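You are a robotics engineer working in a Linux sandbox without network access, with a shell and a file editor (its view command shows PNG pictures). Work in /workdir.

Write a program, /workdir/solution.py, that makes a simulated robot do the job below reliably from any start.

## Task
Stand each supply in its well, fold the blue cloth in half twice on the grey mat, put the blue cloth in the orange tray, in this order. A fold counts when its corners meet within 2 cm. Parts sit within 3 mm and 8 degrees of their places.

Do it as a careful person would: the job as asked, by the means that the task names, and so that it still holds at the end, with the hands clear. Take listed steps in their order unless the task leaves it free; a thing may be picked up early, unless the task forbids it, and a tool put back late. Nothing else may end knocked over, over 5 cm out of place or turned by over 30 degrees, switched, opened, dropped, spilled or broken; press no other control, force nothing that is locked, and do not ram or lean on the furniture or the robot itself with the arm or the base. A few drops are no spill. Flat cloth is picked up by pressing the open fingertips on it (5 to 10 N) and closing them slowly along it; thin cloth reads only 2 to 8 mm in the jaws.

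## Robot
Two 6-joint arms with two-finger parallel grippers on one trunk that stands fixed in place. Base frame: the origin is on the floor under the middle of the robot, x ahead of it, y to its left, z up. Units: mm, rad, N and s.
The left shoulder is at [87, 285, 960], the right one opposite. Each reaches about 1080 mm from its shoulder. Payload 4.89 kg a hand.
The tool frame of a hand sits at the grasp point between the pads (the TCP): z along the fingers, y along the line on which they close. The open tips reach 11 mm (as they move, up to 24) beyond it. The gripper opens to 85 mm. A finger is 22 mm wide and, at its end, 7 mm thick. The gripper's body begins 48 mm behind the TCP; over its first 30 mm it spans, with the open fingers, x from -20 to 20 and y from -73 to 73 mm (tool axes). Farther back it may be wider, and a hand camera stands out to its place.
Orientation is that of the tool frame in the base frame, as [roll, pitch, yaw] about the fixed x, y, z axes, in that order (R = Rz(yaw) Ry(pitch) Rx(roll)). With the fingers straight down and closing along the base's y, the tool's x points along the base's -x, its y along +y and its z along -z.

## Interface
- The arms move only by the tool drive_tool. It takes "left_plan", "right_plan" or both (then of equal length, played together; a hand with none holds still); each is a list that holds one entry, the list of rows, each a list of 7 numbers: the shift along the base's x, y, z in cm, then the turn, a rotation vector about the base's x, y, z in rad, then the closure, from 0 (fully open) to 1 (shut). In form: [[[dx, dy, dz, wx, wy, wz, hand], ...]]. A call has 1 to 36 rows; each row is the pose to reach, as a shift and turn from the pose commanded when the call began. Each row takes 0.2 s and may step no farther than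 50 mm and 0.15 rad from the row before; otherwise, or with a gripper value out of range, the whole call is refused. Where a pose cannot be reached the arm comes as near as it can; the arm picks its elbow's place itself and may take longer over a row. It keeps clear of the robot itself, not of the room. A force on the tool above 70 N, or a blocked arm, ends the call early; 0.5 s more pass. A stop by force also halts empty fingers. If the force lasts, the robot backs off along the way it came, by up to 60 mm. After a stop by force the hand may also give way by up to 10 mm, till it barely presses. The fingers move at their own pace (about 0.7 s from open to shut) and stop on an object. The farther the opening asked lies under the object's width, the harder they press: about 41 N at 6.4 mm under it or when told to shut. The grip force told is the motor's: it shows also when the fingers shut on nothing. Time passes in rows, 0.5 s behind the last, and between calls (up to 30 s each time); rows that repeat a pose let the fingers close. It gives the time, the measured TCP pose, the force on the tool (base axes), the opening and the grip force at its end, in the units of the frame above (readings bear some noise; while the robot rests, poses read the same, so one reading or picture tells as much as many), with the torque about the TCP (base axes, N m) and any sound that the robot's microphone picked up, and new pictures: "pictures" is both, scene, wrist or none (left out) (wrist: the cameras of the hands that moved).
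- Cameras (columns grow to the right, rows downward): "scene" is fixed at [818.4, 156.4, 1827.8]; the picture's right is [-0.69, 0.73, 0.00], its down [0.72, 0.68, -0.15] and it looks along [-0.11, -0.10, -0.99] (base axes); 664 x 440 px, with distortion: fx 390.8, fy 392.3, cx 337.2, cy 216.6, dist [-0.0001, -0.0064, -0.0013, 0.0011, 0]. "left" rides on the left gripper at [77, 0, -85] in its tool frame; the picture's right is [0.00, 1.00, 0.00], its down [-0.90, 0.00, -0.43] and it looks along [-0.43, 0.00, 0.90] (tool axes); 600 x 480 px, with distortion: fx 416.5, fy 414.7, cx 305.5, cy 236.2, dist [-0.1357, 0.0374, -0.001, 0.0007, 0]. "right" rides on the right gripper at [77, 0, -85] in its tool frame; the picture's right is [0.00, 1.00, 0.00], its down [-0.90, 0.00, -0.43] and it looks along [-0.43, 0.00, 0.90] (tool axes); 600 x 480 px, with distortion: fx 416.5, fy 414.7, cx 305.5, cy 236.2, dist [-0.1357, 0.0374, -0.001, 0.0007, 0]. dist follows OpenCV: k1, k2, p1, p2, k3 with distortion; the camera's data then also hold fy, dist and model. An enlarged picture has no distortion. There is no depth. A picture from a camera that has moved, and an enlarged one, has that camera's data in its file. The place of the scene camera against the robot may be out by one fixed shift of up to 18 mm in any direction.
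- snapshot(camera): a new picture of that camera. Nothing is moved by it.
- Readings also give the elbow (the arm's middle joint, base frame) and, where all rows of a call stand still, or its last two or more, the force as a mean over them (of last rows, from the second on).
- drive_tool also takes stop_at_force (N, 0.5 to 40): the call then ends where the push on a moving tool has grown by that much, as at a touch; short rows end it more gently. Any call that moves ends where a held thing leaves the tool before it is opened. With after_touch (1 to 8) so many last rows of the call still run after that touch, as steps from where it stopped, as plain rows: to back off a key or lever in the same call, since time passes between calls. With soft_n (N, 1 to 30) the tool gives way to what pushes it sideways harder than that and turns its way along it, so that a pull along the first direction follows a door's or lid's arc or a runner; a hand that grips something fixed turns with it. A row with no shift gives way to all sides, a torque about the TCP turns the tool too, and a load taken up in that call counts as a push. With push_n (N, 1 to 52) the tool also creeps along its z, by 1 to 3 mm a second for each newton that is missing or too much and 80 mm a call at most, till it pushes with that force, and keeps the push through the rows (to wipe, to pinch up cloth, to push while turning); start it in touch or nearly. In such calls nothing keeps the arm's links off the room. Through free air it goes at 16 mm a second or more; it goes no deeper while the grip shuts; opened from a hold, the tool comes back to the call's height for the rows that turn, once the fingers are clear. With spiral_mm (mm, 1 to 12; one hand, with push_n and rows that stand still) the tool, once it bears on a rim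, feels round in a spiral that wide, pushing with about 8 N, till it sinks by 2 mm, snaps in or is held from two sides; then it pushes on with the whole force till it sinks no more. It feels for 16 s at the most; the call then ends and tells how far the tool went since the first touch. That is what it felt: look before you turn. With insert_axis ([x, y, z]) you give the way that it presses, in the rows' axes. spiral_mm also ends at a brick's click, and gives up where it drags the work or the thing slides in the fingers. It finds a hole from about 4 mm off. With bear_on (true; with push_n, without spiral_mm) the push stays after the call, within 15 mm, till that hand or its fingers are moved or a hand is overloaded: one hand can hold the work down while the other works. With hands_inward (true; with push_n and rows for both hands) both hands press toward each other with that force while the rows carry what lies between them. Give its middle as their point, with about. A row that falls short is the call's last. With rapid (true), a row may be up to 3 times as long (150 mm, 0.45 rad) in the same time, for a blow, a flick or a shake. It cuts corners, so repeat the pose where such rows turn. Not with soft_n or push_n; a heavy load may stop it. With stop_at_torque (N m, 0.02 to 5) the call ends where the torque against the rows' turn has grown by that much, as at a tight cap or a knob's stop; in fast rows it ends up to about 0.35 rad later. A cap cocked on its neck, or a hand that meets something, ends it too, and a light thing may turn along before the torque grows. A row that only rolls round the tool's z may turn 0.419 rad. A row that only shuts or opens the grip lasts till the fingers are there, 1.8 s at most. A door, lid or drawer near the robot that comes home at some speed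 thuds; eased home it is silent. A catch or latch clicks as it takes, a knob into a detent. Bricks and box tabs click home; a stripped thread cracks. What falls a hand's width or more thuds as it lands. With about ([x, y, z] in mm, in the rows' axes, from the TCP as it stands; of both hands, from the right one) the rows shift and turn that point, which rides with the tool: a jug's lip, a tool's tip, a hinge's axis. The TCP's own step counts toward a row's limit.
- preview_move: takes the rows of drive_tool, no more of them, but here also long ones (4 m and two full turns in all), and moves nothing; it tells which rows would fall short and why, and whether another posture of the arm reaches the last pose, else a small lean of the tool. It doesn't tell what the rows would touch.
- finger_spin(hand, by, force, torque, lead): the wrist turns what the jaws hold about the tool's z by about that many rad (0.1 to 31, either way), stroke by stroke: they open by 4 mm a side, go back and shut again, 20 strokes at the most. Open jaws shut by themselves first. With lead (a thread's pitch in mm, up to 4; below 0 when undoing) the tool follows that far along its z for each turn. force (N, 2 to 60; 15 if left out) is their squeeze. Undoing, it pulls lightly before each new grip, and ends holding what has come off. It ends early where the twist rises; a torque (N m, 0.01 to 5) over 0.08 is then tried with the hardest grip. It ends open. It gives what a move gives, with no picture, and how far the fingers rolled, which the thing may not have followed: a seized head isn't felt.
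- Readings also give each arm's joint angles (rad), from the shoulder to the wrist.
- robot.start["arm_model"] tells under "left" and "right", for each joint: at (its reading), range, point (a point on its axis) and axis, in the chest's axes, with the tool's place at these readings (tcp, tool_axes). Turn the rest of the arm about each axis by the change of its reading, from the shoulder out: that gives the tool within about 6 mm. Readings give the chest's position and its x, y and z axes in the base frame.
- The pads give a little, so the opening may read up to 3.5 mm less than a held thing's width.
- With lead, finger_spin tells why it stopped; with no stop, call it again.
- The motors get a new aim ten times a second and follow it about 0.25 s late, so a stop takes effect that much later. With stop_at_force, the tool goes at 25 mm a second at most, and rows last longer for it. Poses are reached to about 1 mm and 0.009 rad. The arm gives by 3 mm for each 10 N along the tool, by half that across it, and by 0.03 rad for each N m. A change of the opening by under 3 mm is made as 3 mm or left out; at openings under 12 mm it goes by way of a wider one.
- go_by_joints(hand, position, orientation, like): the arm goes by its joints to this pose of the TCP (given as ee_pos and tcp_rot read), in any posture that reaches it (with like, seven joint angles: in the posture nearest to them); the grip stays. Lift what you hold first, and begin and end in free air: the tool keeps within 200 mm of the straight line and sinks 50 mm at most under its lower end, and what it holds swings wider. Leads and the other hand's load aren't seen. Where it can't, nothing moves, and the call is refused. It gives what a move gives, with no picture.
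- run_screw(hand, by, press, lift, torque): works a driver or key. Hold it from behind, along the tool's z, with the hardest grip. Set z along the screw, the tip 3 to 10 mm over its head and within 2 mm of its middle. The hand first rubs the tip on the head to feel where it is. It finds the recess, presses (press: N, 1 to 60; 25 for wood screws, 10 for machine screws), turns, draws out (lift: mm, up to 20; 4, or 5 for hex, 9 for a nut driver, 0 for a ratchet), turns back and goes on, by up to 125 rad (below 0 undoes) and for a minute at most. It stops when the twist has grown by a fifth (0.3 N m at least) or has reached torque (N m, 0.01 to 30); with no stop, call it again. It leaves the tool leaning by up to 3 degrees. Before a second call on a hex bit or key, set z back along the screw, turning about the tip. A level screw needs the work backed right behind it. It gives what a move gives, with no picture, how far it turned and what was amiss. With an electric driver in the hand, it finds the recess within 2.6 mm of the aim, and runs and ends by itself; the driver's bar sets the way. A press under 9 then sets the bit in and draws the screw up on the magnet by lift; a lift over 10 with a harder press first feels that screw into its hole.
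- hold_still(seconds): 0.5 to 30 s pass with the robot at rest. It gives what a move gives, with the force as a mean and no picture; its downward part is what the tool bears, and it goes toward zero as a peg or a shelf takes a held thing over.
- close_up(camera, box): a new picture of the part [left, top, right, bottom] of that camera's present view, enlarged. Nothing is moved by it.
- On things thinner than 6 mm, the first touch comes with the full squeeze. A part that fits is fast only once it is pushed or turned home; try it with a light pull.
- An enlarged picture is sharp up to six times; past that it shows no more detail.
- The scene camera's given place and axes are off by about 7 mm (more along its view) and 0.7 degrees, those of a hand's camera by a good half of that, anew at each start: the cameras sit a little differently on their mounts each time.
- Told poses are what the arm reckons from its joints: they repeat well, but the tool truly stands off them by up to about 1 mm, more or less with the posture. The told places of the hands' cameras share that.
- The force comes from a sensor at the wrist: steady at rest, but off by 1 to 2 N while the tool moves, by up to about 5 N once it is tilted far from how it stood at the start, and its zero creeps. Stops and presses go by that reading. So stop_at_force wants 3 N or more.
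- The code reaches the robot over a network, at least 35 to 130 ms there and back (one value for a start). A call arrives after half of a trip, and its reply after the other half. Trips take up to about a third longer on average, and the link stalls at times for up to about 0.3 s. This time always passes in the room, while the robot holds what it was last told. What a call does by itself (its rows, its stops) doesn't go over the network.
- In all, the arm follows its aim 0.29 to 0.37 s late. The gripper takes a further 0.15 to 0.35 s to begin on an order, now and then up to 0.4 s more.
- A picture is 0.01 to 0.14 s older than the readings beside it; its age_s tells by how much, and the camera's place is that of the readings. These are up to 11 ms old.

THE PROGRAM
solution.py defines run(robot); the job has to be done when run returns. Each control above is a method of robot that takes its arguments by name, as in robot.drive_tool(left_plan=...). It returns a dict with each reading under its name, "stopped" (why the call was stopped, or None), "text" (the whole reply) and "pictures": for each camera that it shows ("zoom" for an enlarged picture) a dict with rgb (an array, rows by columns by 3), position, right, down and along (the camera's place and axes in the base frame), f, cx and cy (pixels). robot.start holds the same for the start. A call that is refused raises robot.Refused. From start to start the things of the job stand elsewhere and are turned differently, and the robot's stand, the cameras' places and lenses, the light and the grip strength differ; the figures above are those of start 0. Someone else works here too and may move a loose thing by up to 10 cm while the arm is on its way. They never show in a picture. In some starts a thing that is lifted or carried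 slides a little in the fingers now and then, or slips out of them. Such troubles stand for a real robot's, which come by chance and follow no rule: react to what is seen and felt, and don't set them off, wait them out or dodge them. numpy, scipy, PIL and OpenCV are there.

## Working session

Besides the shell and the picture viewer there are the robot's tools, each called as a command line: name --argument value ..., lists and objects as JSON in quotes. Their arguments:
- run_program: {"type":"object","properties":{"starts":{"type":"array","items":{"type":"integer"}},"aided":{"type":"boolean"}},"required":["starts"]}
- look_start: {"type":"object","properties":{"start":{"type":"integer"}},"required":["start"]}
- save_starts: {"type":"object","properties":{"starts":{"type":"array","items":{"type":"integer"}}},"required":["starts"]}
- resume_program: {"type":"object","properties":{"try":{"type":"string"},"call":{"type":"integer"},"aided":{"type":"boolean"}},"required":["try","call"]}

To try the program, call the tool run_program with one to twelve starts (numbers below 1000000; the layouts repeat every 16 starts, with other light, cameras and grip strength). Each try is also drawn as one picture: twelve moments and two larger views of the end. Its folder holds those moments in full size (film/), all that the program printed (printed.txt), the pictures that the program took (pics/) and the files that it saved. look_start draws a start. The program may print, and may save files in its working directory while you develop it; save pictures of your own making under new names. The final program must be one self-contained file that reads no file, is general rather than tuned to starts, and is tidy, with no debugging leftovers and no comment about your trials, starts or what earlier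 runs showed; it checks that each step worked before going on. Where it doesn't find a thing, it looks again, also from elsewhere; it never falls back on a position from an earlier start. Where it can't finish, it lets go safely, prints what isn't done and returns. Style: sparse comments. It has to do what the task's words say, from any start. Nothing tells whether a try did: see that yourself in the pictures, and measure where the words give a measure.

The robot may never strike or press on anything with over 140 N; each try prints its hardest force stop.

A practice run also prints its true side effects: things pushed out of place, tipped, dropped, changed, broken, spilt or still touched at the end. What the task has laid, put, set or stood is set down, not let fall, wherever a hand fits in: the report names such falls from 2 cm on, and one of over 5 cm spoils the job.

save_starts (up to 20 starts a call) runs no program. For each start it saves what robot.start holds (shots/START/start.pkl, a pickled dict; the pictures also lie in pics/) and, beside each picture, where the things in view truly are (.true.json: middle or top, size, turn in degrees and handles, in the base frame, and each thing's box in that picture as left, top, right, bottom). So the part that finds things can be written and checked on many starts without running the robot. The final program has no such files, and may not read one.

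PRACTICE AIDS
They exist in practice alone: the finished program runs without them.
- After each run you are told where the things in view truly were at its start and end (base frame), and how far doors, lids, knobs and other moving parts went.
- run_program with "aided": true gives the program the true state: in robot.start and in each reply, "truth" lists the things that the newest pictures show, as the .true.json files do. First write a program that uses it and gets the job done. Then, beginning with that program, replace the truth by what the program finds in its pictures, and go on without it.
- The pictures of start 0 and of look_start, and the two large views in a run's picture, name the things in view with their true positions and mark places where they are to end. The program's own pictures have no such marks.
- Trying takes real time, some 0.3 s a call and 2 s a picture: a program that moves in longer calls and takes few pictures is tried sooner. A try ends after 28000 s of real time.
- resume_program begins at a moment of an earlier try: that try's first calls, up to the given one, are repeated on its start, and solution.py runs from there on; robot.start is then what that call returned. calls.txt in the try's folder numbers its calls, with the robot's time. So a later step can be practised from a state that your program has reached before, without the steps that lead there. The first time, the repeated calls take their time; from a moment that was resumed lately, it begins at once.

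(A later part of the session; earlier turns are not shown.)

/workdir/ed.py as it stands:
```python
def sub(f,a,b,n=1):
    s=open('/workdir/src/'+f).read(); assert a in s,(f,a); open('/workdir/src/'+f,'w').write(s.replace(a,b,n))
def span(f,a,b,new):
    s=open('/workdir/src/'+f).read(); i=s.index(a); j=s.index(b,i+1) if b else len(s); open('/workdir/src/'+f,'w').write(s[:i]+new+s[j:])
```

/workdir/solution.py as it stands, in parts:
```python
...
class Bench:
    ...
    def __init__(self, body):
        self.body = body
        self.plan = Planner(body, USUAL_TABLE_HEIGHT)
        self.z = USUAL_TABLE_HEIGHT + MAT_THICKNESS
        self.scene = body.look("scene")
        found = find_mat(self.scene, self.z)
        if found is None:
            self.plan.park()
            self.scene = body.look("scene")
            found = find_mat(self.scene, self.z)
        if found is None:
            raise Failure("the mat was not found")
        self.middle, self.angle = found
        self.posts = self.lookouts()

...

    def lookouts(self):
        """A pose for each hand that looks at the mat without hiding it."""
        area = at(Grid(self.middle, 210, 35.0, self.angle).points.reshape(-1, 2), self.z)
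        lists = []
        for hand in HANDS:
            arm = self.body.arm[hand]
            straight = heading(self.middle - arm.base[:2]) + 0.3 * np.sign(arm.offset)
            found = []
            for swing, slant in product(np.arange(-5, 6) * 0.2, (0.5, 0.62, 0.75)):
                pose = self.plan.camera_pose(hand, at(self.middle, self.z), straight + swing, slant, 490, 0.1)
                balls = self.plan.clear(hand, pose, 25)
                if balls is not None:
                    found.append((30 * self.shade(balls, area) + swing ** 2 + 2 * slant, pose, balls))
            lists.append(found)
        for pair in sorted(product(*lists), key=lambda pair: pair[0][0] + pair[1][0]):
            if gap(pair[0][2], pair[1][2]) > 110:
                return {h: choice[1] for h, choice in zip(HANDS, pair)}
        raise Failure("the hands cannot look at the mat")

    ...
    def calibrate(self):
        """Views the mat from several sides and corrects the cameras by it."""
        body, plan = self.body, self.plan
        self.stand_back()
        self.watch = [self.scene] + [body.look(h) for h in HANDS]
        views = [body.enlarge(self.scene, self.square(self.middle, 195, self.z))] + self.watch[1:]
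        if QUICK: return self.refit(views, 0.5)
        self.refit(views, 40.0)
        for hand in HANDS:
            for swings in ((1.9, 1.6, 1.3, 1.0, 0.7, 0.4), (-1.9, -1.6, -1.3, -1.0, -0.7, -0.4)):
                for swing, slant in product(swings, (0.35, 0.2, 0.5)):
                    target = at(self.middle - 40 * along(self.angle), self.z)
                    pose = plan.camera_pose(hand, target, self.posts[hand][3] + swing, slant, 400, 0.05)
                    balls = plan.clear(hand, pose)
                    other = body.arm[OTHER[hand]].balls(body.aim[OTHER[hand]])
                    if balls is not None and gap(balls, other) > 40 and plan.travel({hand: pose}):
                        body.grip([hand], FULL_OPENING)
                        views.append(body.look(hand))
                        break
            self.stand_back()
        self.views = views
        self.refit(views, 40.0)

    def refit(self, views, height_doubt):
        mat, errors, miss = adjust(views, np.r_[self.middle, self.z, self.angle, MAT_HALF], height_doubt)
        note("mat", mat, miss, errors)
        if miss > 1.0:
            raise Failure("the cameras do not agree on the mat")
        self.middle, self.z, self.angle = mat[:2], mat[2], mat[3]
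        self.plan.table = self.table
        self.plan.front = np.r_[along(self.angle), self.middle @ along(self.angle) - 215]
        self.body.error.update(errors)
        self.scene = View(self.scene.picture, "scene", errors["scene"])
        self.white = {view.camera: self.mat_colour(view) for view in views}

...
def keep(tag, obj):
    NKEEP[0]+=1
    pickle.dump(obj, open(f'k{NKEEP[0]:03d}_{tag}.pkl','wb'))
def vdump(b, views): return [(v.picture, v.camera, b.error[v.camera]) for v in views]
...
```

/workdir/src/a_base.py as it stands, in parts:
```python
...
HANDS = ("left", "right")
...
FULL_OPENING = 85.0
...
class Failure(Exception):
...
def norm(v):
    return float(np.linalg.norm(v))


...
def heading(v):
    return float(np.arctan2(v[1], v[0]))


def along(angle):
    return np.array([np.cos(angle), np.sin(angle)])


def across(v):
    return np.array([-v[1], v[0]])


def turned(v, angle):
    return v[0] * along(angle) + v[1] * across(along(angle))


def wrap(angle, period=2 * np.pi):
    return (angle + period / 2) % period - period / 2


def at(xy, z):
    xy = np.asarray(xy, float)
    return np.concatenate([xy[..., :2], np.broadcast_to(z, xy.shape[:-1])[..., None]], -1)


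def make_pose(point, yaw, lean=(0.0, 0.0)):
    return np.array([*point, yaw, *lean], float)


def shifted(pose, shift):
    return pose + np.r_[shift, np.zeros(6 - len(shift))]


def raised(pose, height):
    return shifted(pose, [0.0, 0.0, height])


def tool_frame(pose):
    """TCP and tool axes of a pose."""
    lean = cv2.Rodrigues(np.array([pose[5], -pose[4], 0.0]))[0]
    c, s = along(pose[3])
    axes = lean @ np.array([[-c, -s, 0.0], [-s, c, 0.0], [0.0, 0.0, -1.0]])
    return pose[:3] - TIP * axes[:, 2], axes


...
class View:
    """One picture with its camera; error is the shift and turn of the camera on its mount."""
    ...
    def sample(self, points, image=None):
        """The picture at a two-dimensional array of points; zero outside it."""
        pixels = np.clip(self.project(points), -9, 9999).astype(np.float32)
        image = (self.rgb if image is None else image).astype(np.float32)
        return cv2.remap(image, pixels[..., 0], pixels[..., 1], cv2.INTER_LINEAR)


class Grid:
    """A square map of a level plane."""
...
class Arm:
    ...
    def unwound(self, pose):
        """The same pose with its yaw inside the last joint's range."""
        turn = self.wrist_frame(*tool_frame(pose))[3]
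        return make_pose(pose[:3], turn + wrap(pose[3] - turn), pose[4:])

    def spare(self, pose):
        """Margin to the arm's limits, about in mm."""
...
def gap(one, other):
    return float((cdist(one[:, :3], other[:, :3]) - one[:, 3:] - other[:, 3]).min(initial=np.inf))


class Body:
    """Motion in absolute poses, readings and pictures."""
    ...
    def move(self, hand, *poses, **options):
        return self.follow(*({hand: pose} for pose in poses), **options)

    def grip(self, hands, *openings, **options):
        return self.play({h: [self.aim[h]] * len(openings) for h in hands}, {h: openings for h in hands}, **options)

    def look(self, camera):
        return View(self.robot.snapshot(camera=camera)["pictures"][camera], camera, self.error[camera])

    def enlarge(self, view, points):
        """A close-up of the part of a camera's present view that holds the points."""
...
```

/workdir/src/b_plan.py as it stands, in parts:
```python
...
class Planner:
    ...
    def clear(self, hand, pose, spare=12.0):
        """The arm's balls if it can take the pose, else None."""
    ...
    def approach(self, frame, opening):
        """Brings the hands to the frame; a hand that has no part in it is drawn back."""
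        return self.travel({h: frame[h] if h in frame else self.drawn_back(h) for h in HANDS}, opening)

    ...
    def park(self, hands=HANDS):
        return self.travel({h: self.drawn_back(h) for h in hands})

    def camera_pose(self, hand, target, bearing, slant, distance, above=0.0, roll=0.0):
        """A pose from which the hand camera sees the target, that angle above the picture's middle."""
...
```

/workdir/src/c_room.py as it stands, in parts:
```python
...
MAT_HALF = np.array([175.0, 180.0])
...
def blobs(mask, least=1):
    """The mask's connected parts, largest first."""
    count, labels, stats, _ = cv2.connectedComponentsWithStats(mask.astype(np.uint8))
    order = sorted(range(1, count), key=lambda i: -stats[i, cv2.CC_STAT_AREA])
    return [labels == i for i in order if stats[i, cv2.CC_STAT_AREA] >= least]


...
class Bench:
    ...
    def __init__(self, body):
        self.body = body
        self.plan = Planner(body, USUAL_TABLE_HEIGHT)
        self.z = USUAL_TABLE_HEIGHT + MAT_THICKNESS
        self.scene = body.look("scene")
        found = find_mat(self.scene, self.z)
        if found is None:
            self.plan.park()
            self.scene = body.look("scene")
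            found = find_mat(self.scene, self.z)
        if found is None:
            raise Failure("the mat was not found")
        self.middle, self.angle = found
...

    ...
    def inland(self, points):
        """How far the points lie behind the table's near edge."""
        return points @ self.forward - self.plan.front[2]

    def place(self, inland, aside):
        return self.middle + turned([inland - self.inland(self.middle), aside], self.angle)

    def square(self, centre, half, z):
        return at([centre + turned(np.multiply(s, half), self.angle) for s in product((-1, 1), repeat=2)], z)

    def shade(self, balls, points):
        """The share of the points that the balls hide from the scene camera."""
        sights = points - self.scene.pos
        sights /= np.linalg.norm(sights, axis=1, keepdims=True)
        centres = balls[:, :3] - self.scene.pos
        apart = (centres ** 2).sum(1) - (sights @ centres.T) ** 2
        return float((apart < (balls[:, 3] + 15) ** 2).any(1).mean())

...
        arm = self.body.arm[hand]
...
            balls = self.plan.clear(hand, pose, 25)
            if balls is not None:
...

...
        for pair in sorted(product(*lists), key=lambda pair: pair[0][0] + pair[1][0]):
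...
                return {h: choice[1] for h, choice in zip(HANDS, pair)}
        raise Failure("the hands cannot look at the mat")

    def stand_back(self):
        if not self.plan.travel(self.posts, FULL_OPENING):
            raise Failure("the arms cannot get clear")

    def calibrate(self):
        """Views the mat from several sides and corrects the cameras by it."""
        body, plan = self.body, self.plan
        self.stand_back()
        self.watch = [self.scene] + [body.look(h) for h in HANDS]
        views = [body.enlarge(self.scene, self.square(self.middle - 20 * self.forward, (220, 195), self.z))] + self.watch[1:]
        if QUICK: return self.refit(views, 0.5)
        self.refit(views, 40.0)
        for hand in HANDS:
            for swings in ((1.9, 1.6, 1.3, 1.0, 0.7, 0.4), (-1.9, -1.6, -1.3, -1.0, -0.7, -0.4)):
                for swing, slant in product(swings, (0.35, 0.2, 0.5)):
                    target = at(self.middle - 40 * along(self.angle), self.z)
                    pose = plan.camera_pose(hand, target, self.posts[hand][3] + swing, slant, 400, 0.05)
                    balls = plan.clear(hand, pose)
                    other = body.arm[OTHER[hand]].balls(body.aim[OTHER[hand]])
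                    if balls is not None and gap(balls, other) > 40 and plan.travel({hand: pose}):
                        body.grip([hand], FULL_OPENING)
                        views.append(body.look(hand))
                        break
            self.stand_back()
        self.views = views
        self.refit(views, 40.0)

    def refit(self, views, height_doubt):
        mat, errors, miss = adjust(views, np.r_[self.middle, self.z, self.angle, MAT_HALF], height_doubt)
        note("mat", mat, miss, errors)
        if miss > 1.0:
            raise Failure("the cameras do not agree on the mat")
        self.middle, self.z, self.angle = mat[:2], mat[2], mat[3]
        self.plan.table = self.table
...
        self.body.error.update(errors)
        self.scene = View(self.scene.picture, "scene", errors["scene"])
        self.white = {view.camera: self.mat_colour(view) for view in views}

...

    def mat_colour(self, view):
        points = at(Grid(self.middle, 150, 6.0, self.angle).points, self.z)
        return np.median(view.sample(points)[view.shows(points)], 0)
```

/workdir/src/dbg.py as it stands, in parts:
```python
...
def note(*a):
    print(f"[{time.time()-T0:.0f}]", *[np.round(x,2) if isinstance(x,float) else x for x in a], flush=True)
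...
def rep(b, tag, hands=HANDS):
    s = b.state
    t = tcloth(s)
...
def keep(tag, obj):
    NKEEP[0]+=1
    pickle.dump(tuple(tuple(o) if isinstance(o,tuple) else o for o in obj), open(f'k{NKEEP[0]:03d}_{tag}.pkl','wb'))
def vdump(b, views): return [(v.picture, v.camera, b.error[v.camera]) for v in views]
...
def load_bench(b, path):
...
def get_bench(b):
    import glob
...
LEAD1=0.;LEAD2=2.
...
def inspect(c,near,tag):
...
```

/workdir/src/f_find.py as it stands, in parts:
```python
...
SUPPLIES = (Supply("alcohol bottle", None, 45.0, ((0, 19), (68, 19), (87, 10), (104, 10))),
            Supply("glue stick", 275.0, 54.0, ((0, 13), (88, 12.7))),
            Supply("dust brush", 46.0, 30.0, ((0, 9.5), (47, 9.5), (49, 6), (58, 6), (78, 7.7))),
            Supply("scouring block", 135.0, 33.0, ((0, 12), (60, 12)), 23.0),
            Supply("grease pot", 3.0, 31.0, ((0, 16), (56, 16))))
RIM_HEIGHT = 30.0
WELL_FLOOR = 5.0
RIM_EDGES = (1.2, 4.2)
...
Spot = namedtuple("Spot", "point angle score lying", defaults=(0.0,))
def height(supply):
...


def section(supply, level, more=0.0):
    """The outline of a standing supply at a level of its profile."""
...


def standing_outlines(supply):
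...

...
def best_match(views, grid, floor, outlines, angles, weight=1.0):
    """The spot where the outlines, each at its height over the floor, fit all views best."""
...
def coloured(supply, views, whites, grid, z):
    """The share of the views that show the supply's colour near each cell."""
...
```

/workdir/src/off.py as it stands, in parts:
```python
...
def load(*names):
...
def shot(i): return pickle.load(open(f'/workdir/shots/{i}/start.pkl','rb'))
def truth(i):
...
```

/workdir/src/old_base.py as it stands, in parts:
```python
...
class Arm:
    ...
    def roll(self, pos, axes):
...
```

```bash
cd /workdir && cat > src/g_supplies.py <<'E'


# ---------------------------------------------------------------- handling the supplies

HOVER = 135.0
# The gripper as boxes: from and to what distance behind the fingertips, half width, and spread beyond the pads.
GRIPPER_BOXES = np.array([(0, 18, 11, 9), (18, 36, 14, 18), (36, 100, 20, 34), (100, 200, 60, 30)], float)


def surface(supply, point, angle=0.0):
    """Points on a supply that stands with its foot at the point."""
    heights, halves = np.array(supply.profile).T
    rim = section(supply, 0)
    rim = np.vstack([np.linspace(a, b, 5) for a, b in zip(rim, np.roll(rim, 1, 0))]) if len(rim) == 4 else rim[::3]
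    rim = rim @ [along(angle), across(along(angle))]
    return point + np.vstack([at(rim * np.interp(z, heights, halves) / halves[0], z) for z in np.linspace(0, heights[-1], 9)])


def finger_room(pose, opening, points):
    """The least distance from the gripper to the points."""
    x, y, z = ((points - pose[:3]) @ tool_frame(pose)[1]).T[..., None]
    start, end, half, spread = GRIPPER_BOXES.T
    outside = [abs(x) - half, abs(y) - opening / 2 - spread, np.maximum(start + z, -z - end)]
    return float(np.max(outside, 0).min(initial=np.inf))


class Supplies:
    """Stands the supplies in their wells."""

    def __init__(self, bench):
        self.bench, self.body, self.plan = bench, bench.body, bench.plan
        self.table = bench.table
        self.spots, self.wells, self.done = {}, {}, set()
        self.mistakes = {supply: [] for supply in SUPPLIES}
        self.grid = self.hand = None

    def find_area(self):
        """Settles on the part of the table where the coloured supplies are, and on the hand that is nearer."""
        bench = self.bench
        self.plan.park()
        view, grid = self.body.look("scene"), Grid(bench.middle, 700, 3.0, bench.angle)
        on_table = (bench.inland(grid.points) > -10) & (bench.inland(grid.points) < 450)
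        found = [grid.points[blob].mean(0) for supply in SUPPLIES if supply.hue and supply.hue > 90
                 for blob in blobs(on_table & (coloured(supply, [view], bench.white, grid, self.table + 30) > 0))[:1]]
        if not found:
            raise Failure("the supplies were not found")
        side = np.sign((np.mean(found, 0) - bench.middle) @ across(bench.forward))
        self.centre = bench.place(170, side * 340)
        self.grid = Grid(self.centre, 290, 1.0, bench.angle)
        self.hand = min(HANDS, key=lambda h: norm(self.centre - self.body.arm[h].base[:2]))

    def overview(self, tries):
        body, target = self.body, at(self.centre, self.table)
        area = self.bench.square(self.centre, 270, self.table + 50)
        posts = sorted(self.bench.lookouts(self.hand, self.centre, (0.35, 0.5, 0.62)), key=lambda post: post[0])
        if not any(self.plan.approach({self.hand: pose}, FULL_OPENING) for _, pose, _ in posts[2 * tries % 7:]):
            raise Failure("the hand cannot look at the supplies")
        views = [body.look(self.hand), body.enlarge(self.bench.scene, area)]
        keep("sup", (vdump(body, views), self.bench.white, self.centre, self.table, body.robot.snapshot(camera="scene").get("truth")))
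        return views

    def survey(self, tries):
        views, grid = self.overview(tries), self.grid
        for supply in SUPPLIES:
            angles = np.arange(0, np.pi, 0.08) if supply.half_length else [0.0]
            if supply not in self.wells:
                rim = [(RIM_HEIGHT, section(supply, 0, more)) for more in RIM_EDGES]
                self.wells[supply] = best_match(views, grid, self.table, rim, angles)
                note("well", supply.name, self.wells[supply])
            if supply not in self.done:
                weight = coloured(supply, views, self.bench.white, grid, self.table + 30) * (self.bench.inland(grid.points) > 0)
                for point in self.mistakes[supply]:
                    weight[np.linalg.norm(grid.points - point, axis=-1) < 8] *= 0.6
                self.spots[supply] = best_match(views, grid, self.table, standing_outlines(supply), angles, weight)
                note("spot", supply.name, self.spots[supply])
        self.plan.things = np.array([[*self.foot(s)[:2], z, max(s.profile[0][1], s.half_length or 0) + 30] for s in SUPPLIES
                                     for z in self.table + np.array([10, height(s) - 35])])

    def foot(self, supply):
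        if supply in self.done:
            return at(self.wells[supply].point, self.table + WELL_FLOOR)
        return at(self.spots[supply].point, self.table)

    def others(self, supply):
        return np.vstack([surface(s, self.foot(s), (self.wells if s in self.done else self.spots)[s].angle)
                          for s in SUPPLIES if s is not supply])

    def holds(self, supply, spot, tilt):
        """Cost, pose and width of the ways to hold the supply where it stands at the spot."""
        points, arm = self.others(supply), self.body.arm[self.hand]
        count = 4 if supply.half_length else 24
        for k in range(count):
            width = 2 * (supply.half_length if supply.half_length and k % 2 else supply.profile[0][1])
            yaw = spot.angle + 2 * np.pi * k / count
            pose = arm.unwound(make_pose(at(spot.point, self.table + supply.grip + 11 * abs(tilt)), yaw, tilt * along(yaw)))
            pose[:2] += 10 * pose[4:]
            room = finger_room(pose, width + 14, points)
            if room > 0 and all(arm.spare(raised(pose, z)) > 10 for z in (0, 120)):
                swing = wrap(yaw - heading(spot.point - arm.base[:2]))
                yield 8 / min(room, 15) + abs(swing) / 8 + abs(tilt), pose, width

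    def route(self, supply, start, end):
        """Cost and poses of the lowest clear way for the held supply."""
        points = self.others(supply)
        radius = np.hypot(supply.profile[0][1], supply.half_length or 0)
        fronts = [[]] + [[shifted(end, sign * 60 * self.bench.forward)] for sign in (-1, 1)]
        for lift, via in product((48, 72, 100, 122), fronts):
            poses = [raised(pose, lift) for pose in (start, *via, end)]
            way = np.vstack([np.linspace(a, b, 12) for a, b in zip(poses, poses[1:])])
            tall = points[points[:, 2] > self.table + lift - 11, :2]
            if (cdist(way[:, :2], tall).min(initial=np.inf) > radius + 4
                    and all(finger_room(pose, 2 * radius, points) > 6 and self.body.arm[self.hand].spare(pose) > 5 for pose in way)):
                return lift / 50 + abs(end[3] - start[3]) / 8, poses
        return np.inf, None

    def course(self, supply):
        """Cost, first pose, last pose and width of the best way to take the supply to its well."""
        for tilt in (0.0, 0.15, 0.3, 0.5):
            ends = [sorted(self.holds(supply, spot, tilt), key=lambda hold: hold[0])[:4]
                    for spot in (self.spots[supply], self.wells[supply])]
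            found = [(a[0] + b[0] + self.route(supply, a[1], b[1])[0], a[1], b[1], a[2]) for a, b in product(*ends) if a[2] == b[2]]
            if found and min(way[0] for way in found) < np.inf:
                return min(found, key=lambda way: way[0])
        return np.inf, None, None, None

    def above(self, pose):
        return raised(pose, self.table + HOVER - pose[2])

    def look_closely(self, pose, opening, spot, outlines, floor):
        """Finds the outlines again from just above the pose."""
        body, hand = self.body, self.hand
        if not self.plan.approach({hand: self.above(pose)}, opening):
            return spot._replace(score=0.0)
        body.grip([hand], opening)
        self.view = body.look(hand)
        angles = spot.angle + (np.arange(-0.14, 0.15, 0.007) if len(outlines[0][1]) == 4 else np.zeros(1))
        found = best_match([self.view], Grid(spot.point, 42, 0.25), floor, outlines, angles)
        keep("near", (vdump(body, [self.view]), found, outlines, floor))
        note("close", found, found.point - spot.point, "yaw", pose[3])
        return found

    def lower(self, pose):
        """Lowers the hand toward the pose till it touches; gives how far above the pose it stopped."""
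        self.body.move(self.hand, raised(pose, -3), speed=25, stop_at_force=5)
        rep(self.body, "lower", [self.hand])
        return self.body.pose(self.hand)[2] - pose[2]

    def holding(self, width):
        return width - 6 < self.body.width(self.hand) < width + 3

    def let_go(self, width):
        body, hand = self.body, self.hand
        body.grip([hand], width + 5, width + 14)
        body.move(hand, self.above(body.aim[hand]), speed=120)

    def transfer(self, supply, start, end, width):
        """Takes the supply to its well; tells whether it stands in it."""
        body, hand, opening = self.body, self.hand, width + 14
        rim = [(RIM_HEIGHT, section(supply, 0, more)) for more in RIM_EDGES]
        if TWICE and not self.done: self.look_closely(body.arm[hand].unwound(shifted(end, [0, 0, 0, 1.57])), opening, self.wells[supply], rim, self.table), self.look_closely(body.arm[hand].unwound(shifted(end, [0, 0, 0, -1.57])), opening, self.wells[supply], rim, self.table)
        well = self.look_closely(end, opening, self.wells[supply], rim, self.table)
        spot = self.look_closely(start, opening, self.spots[supply], standing_outlines(supply)[:1], self.table)
        if spot.score < 0.35 or norm(spot.point - self.spots[supply].point) > 8:
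            self.mistakes[supply].append(self.spots[supply].point)
            return False
        start, end = (shifted(pose, [*(new.point - old.point), 0, new.angle - old.angle]) for pose, new, old
                      in ((start, spot, self.spots[supply]), (end, well, self.wells[supply])))
        self.spots[supply], self.wells[supply] = spot, well
        route = self.route(supply, start, end)[1]
        if route is None:
            return False
        body.move(hand, raised(start, height(supply) - supply.grip + 12), speed=100)
        if not body.move(hand, start, speed=25, stop_at_force=4):
            body.grip([hand], width + 6, width, width - 8, 0)
        rep(body, "gripped", [hand]); tsup(body, supply)
        if not self.holding(width):
            self.let_go(width)
            return False
        body.move(hand, *route, speed=90, dwell=1)
        rep(body, "carried", [hand]); tsup(body, supply)
        seat = raised(end, WELL_FLOOR)
        if self.holding(width) and self.lower(seat) > 14 and self.holding(width):
            body.grip([hand], 0, 0, push_n=8, spiral_mm=5, insert_axis=[0, 0, -1])
            rep(body, "spiral", [hand]); tsup(body, supply)
            if self.holding(width) and body.pose(hand)[2] - seat[2] > 14:
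                body.move(hand, *route[::-1], speed=90)
                self.lower(start)
        self.let_go(width)
        tsup(body, supply)
        top = self.look_closely(end, opening, well, standing_outlines(supply)[:1], self.table + WELL_FLOOR)
        return top.score > 0.35 and norm(top.point - well.point) < 5

    def stand_all(self):
        self.find_area()
        tries = 0
        while len(self.done) < len(SUPPLIES) and tries < MAXS:
            self.survey(tries)
            courses = {supply: self.course(supply) for supply in SUPPLIES if supply not in self.done}
            supply = min(courses, key=lambda s: courses[s][0] + 2 * len(self.mistakes[s]))
            note("COURSE", supply.name, courses[supply])
            if courses[supply][0] < np.inf and self.transfer(supply, *courses[supply][1:]):
                self.done.add(supply)
                note("DONE", supply.name)
            else:
                note("FAILED", supply.name)
                tries += 1
E
python3 - <<'E'
from ed import *
f='c_room.py'
span(f,'    def lookouts(self)','    def stand_back','''    def lookouts(self, hand, centre, slants):
        """Cost, pose and balls of the poses from which the hand sees an area; hiding it from the scene camera costs."""
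        area = at(Grid(centre, 210, 35.0, self.angle).points.reshape(-1, 2), self.z)
        arm = self.body.arm[hand]
        straight = heading(centre - arm.base[:2]) + 0.3 * np.sign(arm.offset)
        for swing, slant in product(np.arange(-5, 6) * 0.2, slants):
            pose = self.plan.camera_pose(hand, at(centre, self.z), straight + swing, slant, 490, 0.1)
            balls = self.plan.clear(hand, pose, 25)
            if balls is not None:
                yield 30 * self.shade(balls, area) + swing ** 2 + 2 * slant, pose, balls

    def find_posts(self):
        """A pose for each hand that looks at the mat."""
        lists = [self.lookouts(hand, self.middle, (0.5, 0.62, 0.75)) for hand in HANDS]
        for pair in sorted(product(*lists), key=lambda pair: pair[0][0] + pair[1][0]):
            if gap(pair[0][2], pair[1][2]) > 90:
                return {h: choice[1] for h, choice in zip(HANDS, pair)}
        raise Failure("the hands cannot look at the mat")

''')
sub(f,'self.posts = self.lookouts()','self.posts = self.find_posts()')
sub(f,'self.square(self.middle, 195, self.z)','self.square(self.middle - 20 * self.forward, (220, 195), self.z)')
sub(f,'''        self.plan.front = np.r_[along(self.angle), self.middle @ along(self.angle) - 215]
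''','''        self.plan.front = self.table_edge(View(views[0].picture, "scene", errors["scene"]))
''')
sub(f,'''    def mat_colour(''','''    def table_edge(self, view):
        """The inward normal of the table's near edge, and its offset."""
        out = np.arange(MAT_HALF[0] + 8, MAT_HALF[0] + 120, 0.5)
        points = at([[self.middle + turned([-x, y], self.angle) for x in out] for y in range(-150, 151, 5)], self.table)
        fall = -ndimage.gaussian_filter1d(np.median(view.sample(points).mean(-1), 0), 2.0, order=1)
        note("table edge", out[fall.argmax()])
        return np.r_[self.forward, self.middle @ self.forward - out[fall.argmax()]]

    def mat_colour(''')
sub('dbg.py','MAXT=5','''MAXT=5;MAXS=3;TWICE=False
def tsup(b,sp):
    for t in (b.robot.snapshot(camera='scene').get('truth') if b.robot.start.get('truth') else []):
        if sp.name in t['name']: note('TRUE',sp.name,t['centre'],t['yaw'],'tilt',t.get('tilt'))''')
sub('dbg.py',"pickle.dump(obj, open(","pickle.dump(tuple(tuple(o) if isinstance(o,tuple) else o for o in obj), open(")
E
cat > src/exp_sup.py <<'E'

TWICE=True
def run(robot):
    b = Body(robot)
    be = get_bench(b)
    Supplies(be).stand_all()
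E
cat > /tmp/t7.py <<'E'
import sys; sys.path.insert(0,'/workdir/src')
from off import *
import time
g=load('a_base.py','b_plan.py','c_room.py','d_see.py','f_find.py','g_supplies.py','dbg.py'); globals().update(g)
class R: pass
for s in range(16):
    r=R(); r.start=shot(s); b=Body(r); be=load_bench(b,sorted(glob.glob(f'/workdir/runs/*_start{s}/bench.pkl'))[-1]); T=truth(s)
    S=Supplies(be); be.plan.park=lambda:0; b.look=lambda c:be.scene; S.find_area(); t=time.time()
    for sp,y in zip(SUPPLIES,(388,436,289,243,336)):
        tr=[v for k,v in T.items() if sp.name in k][0]
        S.spots[sp]=Spot(np.array(tr['centre'][:2]),np.radians(tr['yaw']+90)*bool(sp.half_length),1); S.wells[sp]=Spot(be.middle+turned([45,y],be.angle),be.angle*bool(sp.half_length),1)
    print(s,S.hand,len(list(be.lookouts(S.hand,S.centre,(.35,.5,.62)))),end=' ')
    while len(S.done)<5:
        C={sp:S.course(sp) for sp in SUPPLIES if sp not in S.done}; sp=min(C,key=lambda k:C[k][0]); c=C[sp]
        if c[0]==np.inf: print('FAIL',[k.name for k in C]); break
        print(sp.name[:5],'%.1f'%c[0],'lift',round(S.route(sp,c[1],c[2])[1][0][2]-c[1][2]),'room',round(min(finger_room(p,c[3]+14,S.others(sp)) for p in c[1:3])),'t%.1f'%norm(c[1][4:]) if norm(c[1][4:]) else '',end=' | '); S.done.add(sp)
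    print(round(time.time()-t))
E
python3 /tmp/t7.py
```

```text
0 left 33 greas 2.1 lift 48 room 30  | glue  2.1 lift 48 room 19  | scour 2.4 lift 48 room 22  | alcoh 2.4 lift 48 room 14  | dust  2.6 lift 48 room 11  | 1
1 left 33 glue  2.1 lift 48 room 33  | greas 2.2 lift 48 room 18  | alcoh 2.3 lift 48 room 14  | scour 2.4 lift 48 room 33  | dust  2.5 lift 48 room 11  | 1
2 left 33 alcoh 2.1 lift 48 room 19  | dust  2.2 lift 48 room 15  | glue  2.4 lift 48 room 14  | greas 2.4 lift 48 room 13  | scour 2.4 lift 48 room 18  | 1
3 left 33 glue  2.1 lift 48 room 98  | greas 2.1 lift 48 room 21  | scour 2.5 lift 48 room 13  | alcoh 2.4 lift 48 room 14  | dust  2.6 lift 48 room 11  | 1
4 right 33 dust  2.1 lift 48 room 26  | alcoh 2.1 lift 48 room 18  | scour 2.2 lift 48 room 18  | greas 2.3 lift 48 room 13  | glue  2.7 lift 48 room 11 t0.2 | 1
5 left 33 glue  2.0 lift 48 room 35  | greas 2.1 lift 48 room 23  | scour 2.4 lift 48 room 24  | alcoh 2.4 lift 48 room 14  | dust  2.6 lift 48 room 11  | 1
6 left 33 dust  2.0 lift 48 room 15  | alcoh 2.0 lift 48 room 18  | glue  2.9 lift 72 room 14  | scour 2.5 lift 48 room 18  | greas 2.5 lift 48 room 13  | 1
7 left 33 greas 2.0 lift 48 room 29  | glue  2.1 lift 48 room 27  | alcoh 2.4 lift 48 room 14  | scour 2.1 lift 48 room 24  | dust  2.6 lift 48 room 11  | 1
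8 left 33 alcoh 2.0 lift 48 room 25  | dust  2.0 lift 48 room 26  | glue  2.4 lift 48 room 14  | greas 2.4 lift 48 room 13  | scour 2.5 lift 48 room 18  | 1
9 left 33 alcoh 2.0 lift 48 room 38  | dust  2.3 lift 48 room 14  | glue  2.4 lift 48 room 14  | greas 2.4 lift 48 room 13  | scour 2.3 lift 48 room 18  | 1
10 left 33 greas 2.0 lift 48 room 26  | glue  2.1 lift 48 room 30  | scour 2.2 lift 48 room 18  | alcoh 2.3 lift 48 room 14  | dust  2.6 lift 48 room 11  | 1
11 left 33 alcoh 2.0 lift 48 room 55  | dust  2.2 lift 48 room 18  | scour 2.4 lift 48 room 18  | greas 2.4 lift 48 room 13  | glue  2.4 lift 48 room 14  | 1
12 left 33 glue  2.1 lift 48 room 76  | greas 2.1 lift 48 room 27  | alcoh 2.4 lift 48 room 14  | dust  2.5 lift 48 room 11  | scour 2.4 lift 48 room 18  | 1
13 left 33 dust  2.1 lift 48 room 57  | alcoh 2.1 lift 48 room 25  | greas 2.5 lift 48 room 13  | glue  2.4 lift 48 room 14  | scour 2.5 lift 48 room 18  | 1
14 left 33 glue  2.1 lift 48 room 15  | greas 2.1 lift 48 room 27  | scour 2.4 lift 48 room 29  | alcoh 2.4 lift 48 room 14  | dust  2.6 lift 48 room 11  | 1
15 left 33 glue  2.1 lift 48 room 34  | dust  2.1 lift 48 room 17  | greas 2.3 lift 48 room 18  | alcoh 2.4 lift 48 room 14  | scour 2.4 lift 48 room 18  | 1
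```

```bash
cd /workdir && ls && wc -l src/* && cat build.sh && cat src/a_base.py
```

```text
__pycache__
bite.py
build.sh
cv.py
ed.py
kv.py
lg.py
mont.py
pics
runs
seq.py
shots
sm.sh
solution.py
src
start0
variants.txt
view
   300 src/a_base.py
   150 src/b_plan.py
   217 src/c_room.py
   171 src/d_see.py
    82 src/dbg.py
   508 src/e_cloth.py
    20 src/exp.py
    20 src/exp_fold.py
    31 src/exp_loop.py
     6 src/exp_sup.py
    96 src/f_find.py
   206 src/g_supplies.py
    11 src/kin_test.py
    13 src/logwrap.py
    19 src/off.py
   387 src/old2_e_cloth.py
   422 src/old3_e_cloth.py
   541 src/old4_e_cloth.py
   464 src/old5_e_cloth.py
   213 src/old_base.py
    66 src/old_dbg.py
   288 src/old_e_cloth.py
   116 src/x_edge.py
  4347 total
#!/bin/bash
cd /workdir/src && cat "$@" > ../solution.py && python3 -m py_compile ../solution.py && date
"""Stands the supplies in their wells, folds the cloth twice on the mat and lays it in the tray.

A pose is six numbers: the point between the shut fingertips, the yaw (the hand camera sits behind
that direction) and the lean, a level vector toward which the fingers tip.
"""
from collections import namedtuple
from itertools import combinations, islice, permutations, product

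import cv2
import numpy as np
from scipy import ndimage, optimize
from scipy.spatial.distance import cdist
from scipy.spatial.transform import Rotation as Rot

HANDS = ("left", "right")
OTHER = {"left": "right", "right": "left"}
FULL_OPENING = 85.0
TIP = 24.0
CAMERA_PLACE = np.array([77.0, 0.0, -85.0])
CAMERA_TILT = 0.445


class Failure(Exception):
    pass


# ---------------------------------------------------------------- geometry

def norm(v):
    return float(np.linalg.norm(v))


def unit(v):
    return np.asarray(v, float) / max(norm(v), 1e-9)


def heading(v):
    return float(np.arctan2(v[1], v[0]))


def along(angle):
    return np.array([np.cos(angle), np.sin(angle)])


def across(v):
    return np.array([-v[1], v[0]])


def turned(v, angle):
    return v[0] * along(angle) + v[1] * across(along(angle))


def wrap(angle, period=2 * np.pi):
    return (angle + period / 2) % period - period / 2


def at(xy, z):
    xy = np.asarray(xy, float)
    return np.concatenate([xy[..., :2], np.broadcast_to(z, xy.shape[:-1])[..., None]], -1)


def make_pose(point, yaw, lean=(0.0, 0.0)):
    return np.array([*point, yaw, *lean], float)


def shifted(pose, shift):
    return pose + np.r_[shift, np.zeros(6 - len(shift))]


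def raised(pose, height):
    return shifted(pose, [0.0, 0.0, height])


def tool_frame(pose):
    """TCP and tool axes of a pose."""
    lean = cv2.Rodrigues(np.array([pose[5], -pose[4], 0.0]))[0]
    c, s = along(pose[3])
    axes = lean @ np.array([[-c, -s, 0.0], [-s, c, 0.0], [0.0, 0.0, -1.0]])
    return pose[:3] - TIP * axes[:, 2], axes


def pose_of(point, axes):
    lean = unit(axes[:2, 2]) * np.arctan2(norm(axes[:2, 2]), -axes[2, 2])
    return make_pose(point, heading(Rot.from_rotvec([-lean[1], lean[0], 0.0]).apply(-axes[:, 0])), lean)


def tip_retreat(opening):
    """How far the opened fingertips stand behind the shut ones."""
    return 57.15 - np.sqrt(57.15 ** 2 - (opening / 2 - 5.9) ** 2)


class View:
    """One picture with its camera; error is the shift and turn of the camera on its mount."""

    def __init__(self, picture, camera, error=np.zeros(6)):
        self.picture, self.camera = picture, camera
        self.rgb = np.ascontiguousarray(picture["rgb"])
        axes = np.array([picture[k] for k in ("right", "down", "along")], float)
        self.pos = np.array(picture["position"], float) + error[:3] @ axes
        self.axes = cv2.Rodrigues(np.array(error[3:], float))[0] @ axes
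        self.f = np.array([picture["f"], picture.get("fy", picture["f"])], float)
        self.c = np.array([picture["cx"], picture["cy"]], float)
        self.dist = np.array(picture.get("dist", np.zeros(5)), float)
        self.size = np.array(self.rgb.shape[1::-1])

    def project(self, points):
        q = (np.asarray(points, float) - self.pos) @ self.axes.T
        depth = np.maximum(q[..., 2], 1.0)
        x, y = q[..., 0] / depth, q[..., 1] / depth
        k1, k2, p1, p2, k3 = self.dist
        r = np.minimum(x * x + y * y, 1.5)
        gain = 1 + r * (k1 + r * (k2 + r * k3))
        u = x * gain + 2 * p1 * x * y + p2 * (r + 2 * x * x)
        v = y * gain + 2 * p2 * x * y + p1 * (r + 2 * y * y)
        return np.stack([u, v], -1) * self.f + self.c

    def rays(self, pixels):
        pixels = np.asarray(pixels, float)
        flat = ((pixels - self.c) / self.f).reshape(-1, 1, 2)
        if self.dist.any():
            flat = cv2.undistortPoints(flat, np.eye(3), self.dist)
        rays = np.c_[flat[:, 0], np.ones(len(flat))] @ self.axes
        return rays.reshape(pixels.shape[:-1] + (3,))

    def on_level(self, pixels, z):
        rays = self.rays(pixels)
        return (self.pos + rays * ((z - self.pos[2]) / rays[..., 2:]))[..., :2]

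    def shows(self, points, margin=3):
        pixels = self.project(points)
        return ((pixels >= margin) & (pixels < self.size - margin)).all(-1)

    def sample(self, points, image=None):
        """The picture at a two-dimensional array of points; zero outside it."""
        pixels = np.clip(self.project(points), -9, 9999).astype(np.float32)
        image = (self.rgb if image is None else image).astype(np.float32)
        return cv2.remap(image, pixels[..., 0], pixels[..., 1], cv2.INTER_LINEAR)


class Grid:
    """A square map of a level plane."""

    def __init__(self, centre, half, step, angle=0.0):
        self.step = step
        self.axes = np.array([along(angle), across(along(angle))])
        self.origin = np.asarray(centre, float)[:2] - half * self.axes.sum(0)
        count = int(2 * half / step) + 1
        self.points = self.place(np.stack(np.meshgrid(np.arange(count), np.arange(count)), -1))

    def place(self, cells):
        return self.origin + np.asarray(cells, float) * self.step @ self.axes

    def cell(self, xy):
        return (np.asarray(xy, float)[..., :2] - self.origin) @ self.axes.T / self.step


# ---------------------------------------------------------------- the robot

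class Arm:
    """What one arm can reach, and the room that it takes."""

    def __init__(self, start, hand):
        model = start["arm_model"][hand]
        point, axis, tcp = (np.array(model[k], float) for k in ("point", "axis", "tcp"))
        side = axis[1]
        self.base = np.array(start["chest position"]) + point[0] @ np.array(start["chest axes"])
        self.offset = (tcp - point[0]) @ side
        self.upper, self.fore = (norm(np.cross(point[j] - point[i], side)) for i, j in ((1, 3), (3, 4)))
        self.wrist = abs((point[6] - point[5]) @ axis[5])
        self.pitch_limit = model["range"][4][1]
        self.tool = abs((tcp - point[5]) @ axis[6])

    def wrist_frame(self, pos, axes):
        z = axes[:, 2]
        centre = pos - self.tool * z - self.base
        turn = heading(centre) - np.arcsin(np.clip(self.offset / norm(centre[:2]), -1, 1))
        side = np.array([-np.sin(turn), np.cos(turn), 0.0])
        ahead = unit([-z[2] * side[1], z[2] * side[0], z[0] * side[1] - z[1] * side[0]])
        return centre - self.wrist * ahead - self.offset * side, side, ahead, turn

    def unwound(self, pose):
        """The same pose with its yaw inside the last joint's range."""
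        turn = self.wrist_frame(*tool_frame(pose))[3]
        return make_pose(pose[:3], turn + wrap(pose[3] - turn), pose[4:])

    def spare(self, pose):
        """Margin to the arm's limits, about in mm."""
        pos, axes = tool_frame(pose)
        wrist, side, ahead, turn = self.wrist_frame(pos, axes)
        roll = np.arctan2(-axes[:, 1] @ ahead, -axes[:, 0] @ ahead)
        roll = pose[3] - turn + wrap(roll - pose[3] + turn)
        bend = (self.fore ** 2 + wrist @ wrist - self.upper ** 2) / (2 * self.fore * norm(wrist))
        pitch = (np.arctan2(wrist[:2] @ along(turn), wrist[2]) + np.arccos(np.clip(bend, -1, 1))
                 + np.arctan2(ahead[2], ahead[:2] @ along(turn)))
        return min(self.upper + self.fore - norm(wrist), norm(wrist) - 200, 200 * (self.pitch_limit - pitch),
                   200 * (2.95 - abs(roll)), 500 * (0.92 - abs(axes[:, 2] @ side)))

    def balls(self, pose):
        """Rows of centre and radius; the last nine are the fingers."""
        pos, axes = tool_frame(pose)
        wrist, side, ahead, _ = self.wrist_frame(pos, axes)
        far = min(norm(wrist), self.upper + self.fore - 1)
        out = (self.upper ** 2 - self.fore ** 2 + far ** 2) / (2 * far)
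        w = unit(wrist)
        over = np.array([-w[2] * side[1], w[2] * side[0], w[0] * side[1] - w[1] * side[0]])
        elbow = w * out + over * np.sqrt(max(self.upper ** 2 - out ** 2, 0))
        inward = self.offset * side
        arm = np.array([(inward, elbow + inward), (elbow - 0.3 * inward, elbow + 1.27 * inward), (elbow, wrist),
                        (wrist - 0.15 * inward, wrist + inward),
                        (wrist + inward - 20 * ahead, wrist + inward + self.wrist * ahead)]) + self.base
        hand = np.array([((0, 0, -self.tool - 20), (0, 0, -85)), ((-45, 0, -130), (85, 0, -100)),
                         ((0, -45, -65), (0, 45, -65)), ((0, 0, -50), (0, 0, 5))]) @ axes.T + pos
        ends = np.vstack([arm, hand])
        part = np.linspace(0, 1, 9)[:, None]
        centres = ends[:, :1] * (1 - part) + ends[:, 1:] * part
        return np.c_[centres.reshape(-1, 3), np.repeat([62, 64, 46, 48, 48, 48, 30, 26, 20], 9)]


def gap(one, other):
    return float((cdist(one[:, :3], other[:, :3]) - one[:, 3:] - other[:, 3]).min(initial=np.inf))


class Body:
    """Motion in absolute poses, readings and pictures."""

    def __init__(self, robot):
        self.robot = robot
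        self.state = robot.start
        self.arm = {h: Arm(robot.start, h) for h in HANDS}
        self.aim = {h: self.pose(h) for h in HANDS}
        self.opening = {h: min(self.width(h), FULL_OPENING) for h in HANDS}
        self.error = {camera: np.zeros(6) for camera in HANDS + ("scene",)}

    def pose(self, hand):
        axes = Rot.from_euler("xyz", self.state[hand + "_tcp_rot"]).as_matrix()
        return self.arm[hand].unwound(pose_of(np.array(self.state[hand + "_ee_pos"]) + TIP * axes[:, 2], axes))

    def width(self, hand):
        return self.state[hand + "_gripper_width"]

    def force(self, hand):
        return np.array(self.state[hand + "_ft_force"], float)

    def play(self, poses, openings, **options):
        """Runs one row for each pose and opening; tells why it stopped early, if it did."""
        count = len(next(iter(poses.values())))
        for first in range(0, count, 36):
            last = min(first + 36, count)
            call = dict(options)
            for hand in poses:
                pos, axes = tool_frame(self.aim[hand])
                rows = []
                for pose, opening in zip(poses[hand][first:last], openings[hand][first:last]):
                    to, to_axes = tool_frame(pose)
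                    row = (*(to - pos) / 10, *Rot.from_matrix(to_axes @ axes.T).as_rotvec(),
                           np.clip(1 - opening / FULL_OPENING, 0, 1))
                    rows.append([float(v) for v in row])
                call[hand + "_plan"] = [rows]
            self.state = self.robot.drive_tool(**call)
            stopped = self.state["stopped"] or ("out of reach" if "out of reach" in self.state["text"] else None)
            for hand in poses:
                self.opening[hand] = openings[hand][last - 1]
                yielded = stopped or "push_n" in options or "soft_n" in options
                self.aim[hand] = self.pose(hand) if yielded else poses[hand][last - 1]
            if stopped:
                return stopped
        return None

    def follow(self, *frames, speed=220.0, opening=None, dwell=0, **options):
        """Moves through frames, each a pose for the same one or two hands."""
        poses = {h: [self.aim[h]] for h in frames[0]}
        for frame in frames:
            steps = {h: frame[h] - poses[h][-1] for h in poses}
            seconds = max(max(norm(s[:3]) / speed, (abs(s[3]) + norm(s[4:])) / 0.68) for s in steps.values())
            count = max(1, int(np.ceil(5 * seconds)))
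            for hand, step in steps.items():
                poses[hand] += [frame[hand] - step * k / count for k in reversed(range(count))]
        poses = {h: rows[1:] + rows[-1:] * dwell for h, rows in poses.items()}
        openings = {h: [self.opening[h] if opening is None else opening] * len(poses[h]) for h in poses}
        return self.play(poses, openings, **options)

    def move(self, hand, *poses, **options):
        return self.follow(*({hand: pose} for pose in poses), **options)

    def grip(self, hands, *openings, **options):
        return self.play({h: [self.aim[h]] * len(openings) for h in hands}, {h: openings for h in hands}, **options)

    def look(self, camera):
        return View(self.robot.snapshot(camera=camera)["pictures"][camera], camera, self.error[camera])

    def enlarge(self, view, points):
        """A close-up of the part of a camera's present view that holds the points."""
        pixels = view.project(points)
        low, high = pixels.min(0), pixels.max(0)
        half = view.size * np.clip(((high - low) / view.size).max(), 1 / 6, 1) / 2
        centre = np.clip((low + high) / 2, half, view.size - half)
        box = [int(round(v)) for v in (*(centre - half), *(centre + half))]
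        picture = self.robot.close_up(camera=view.camera, box=box)["pictures"]["zoom"]
        return View(picture, view.camera, self.error[view.camera])
```

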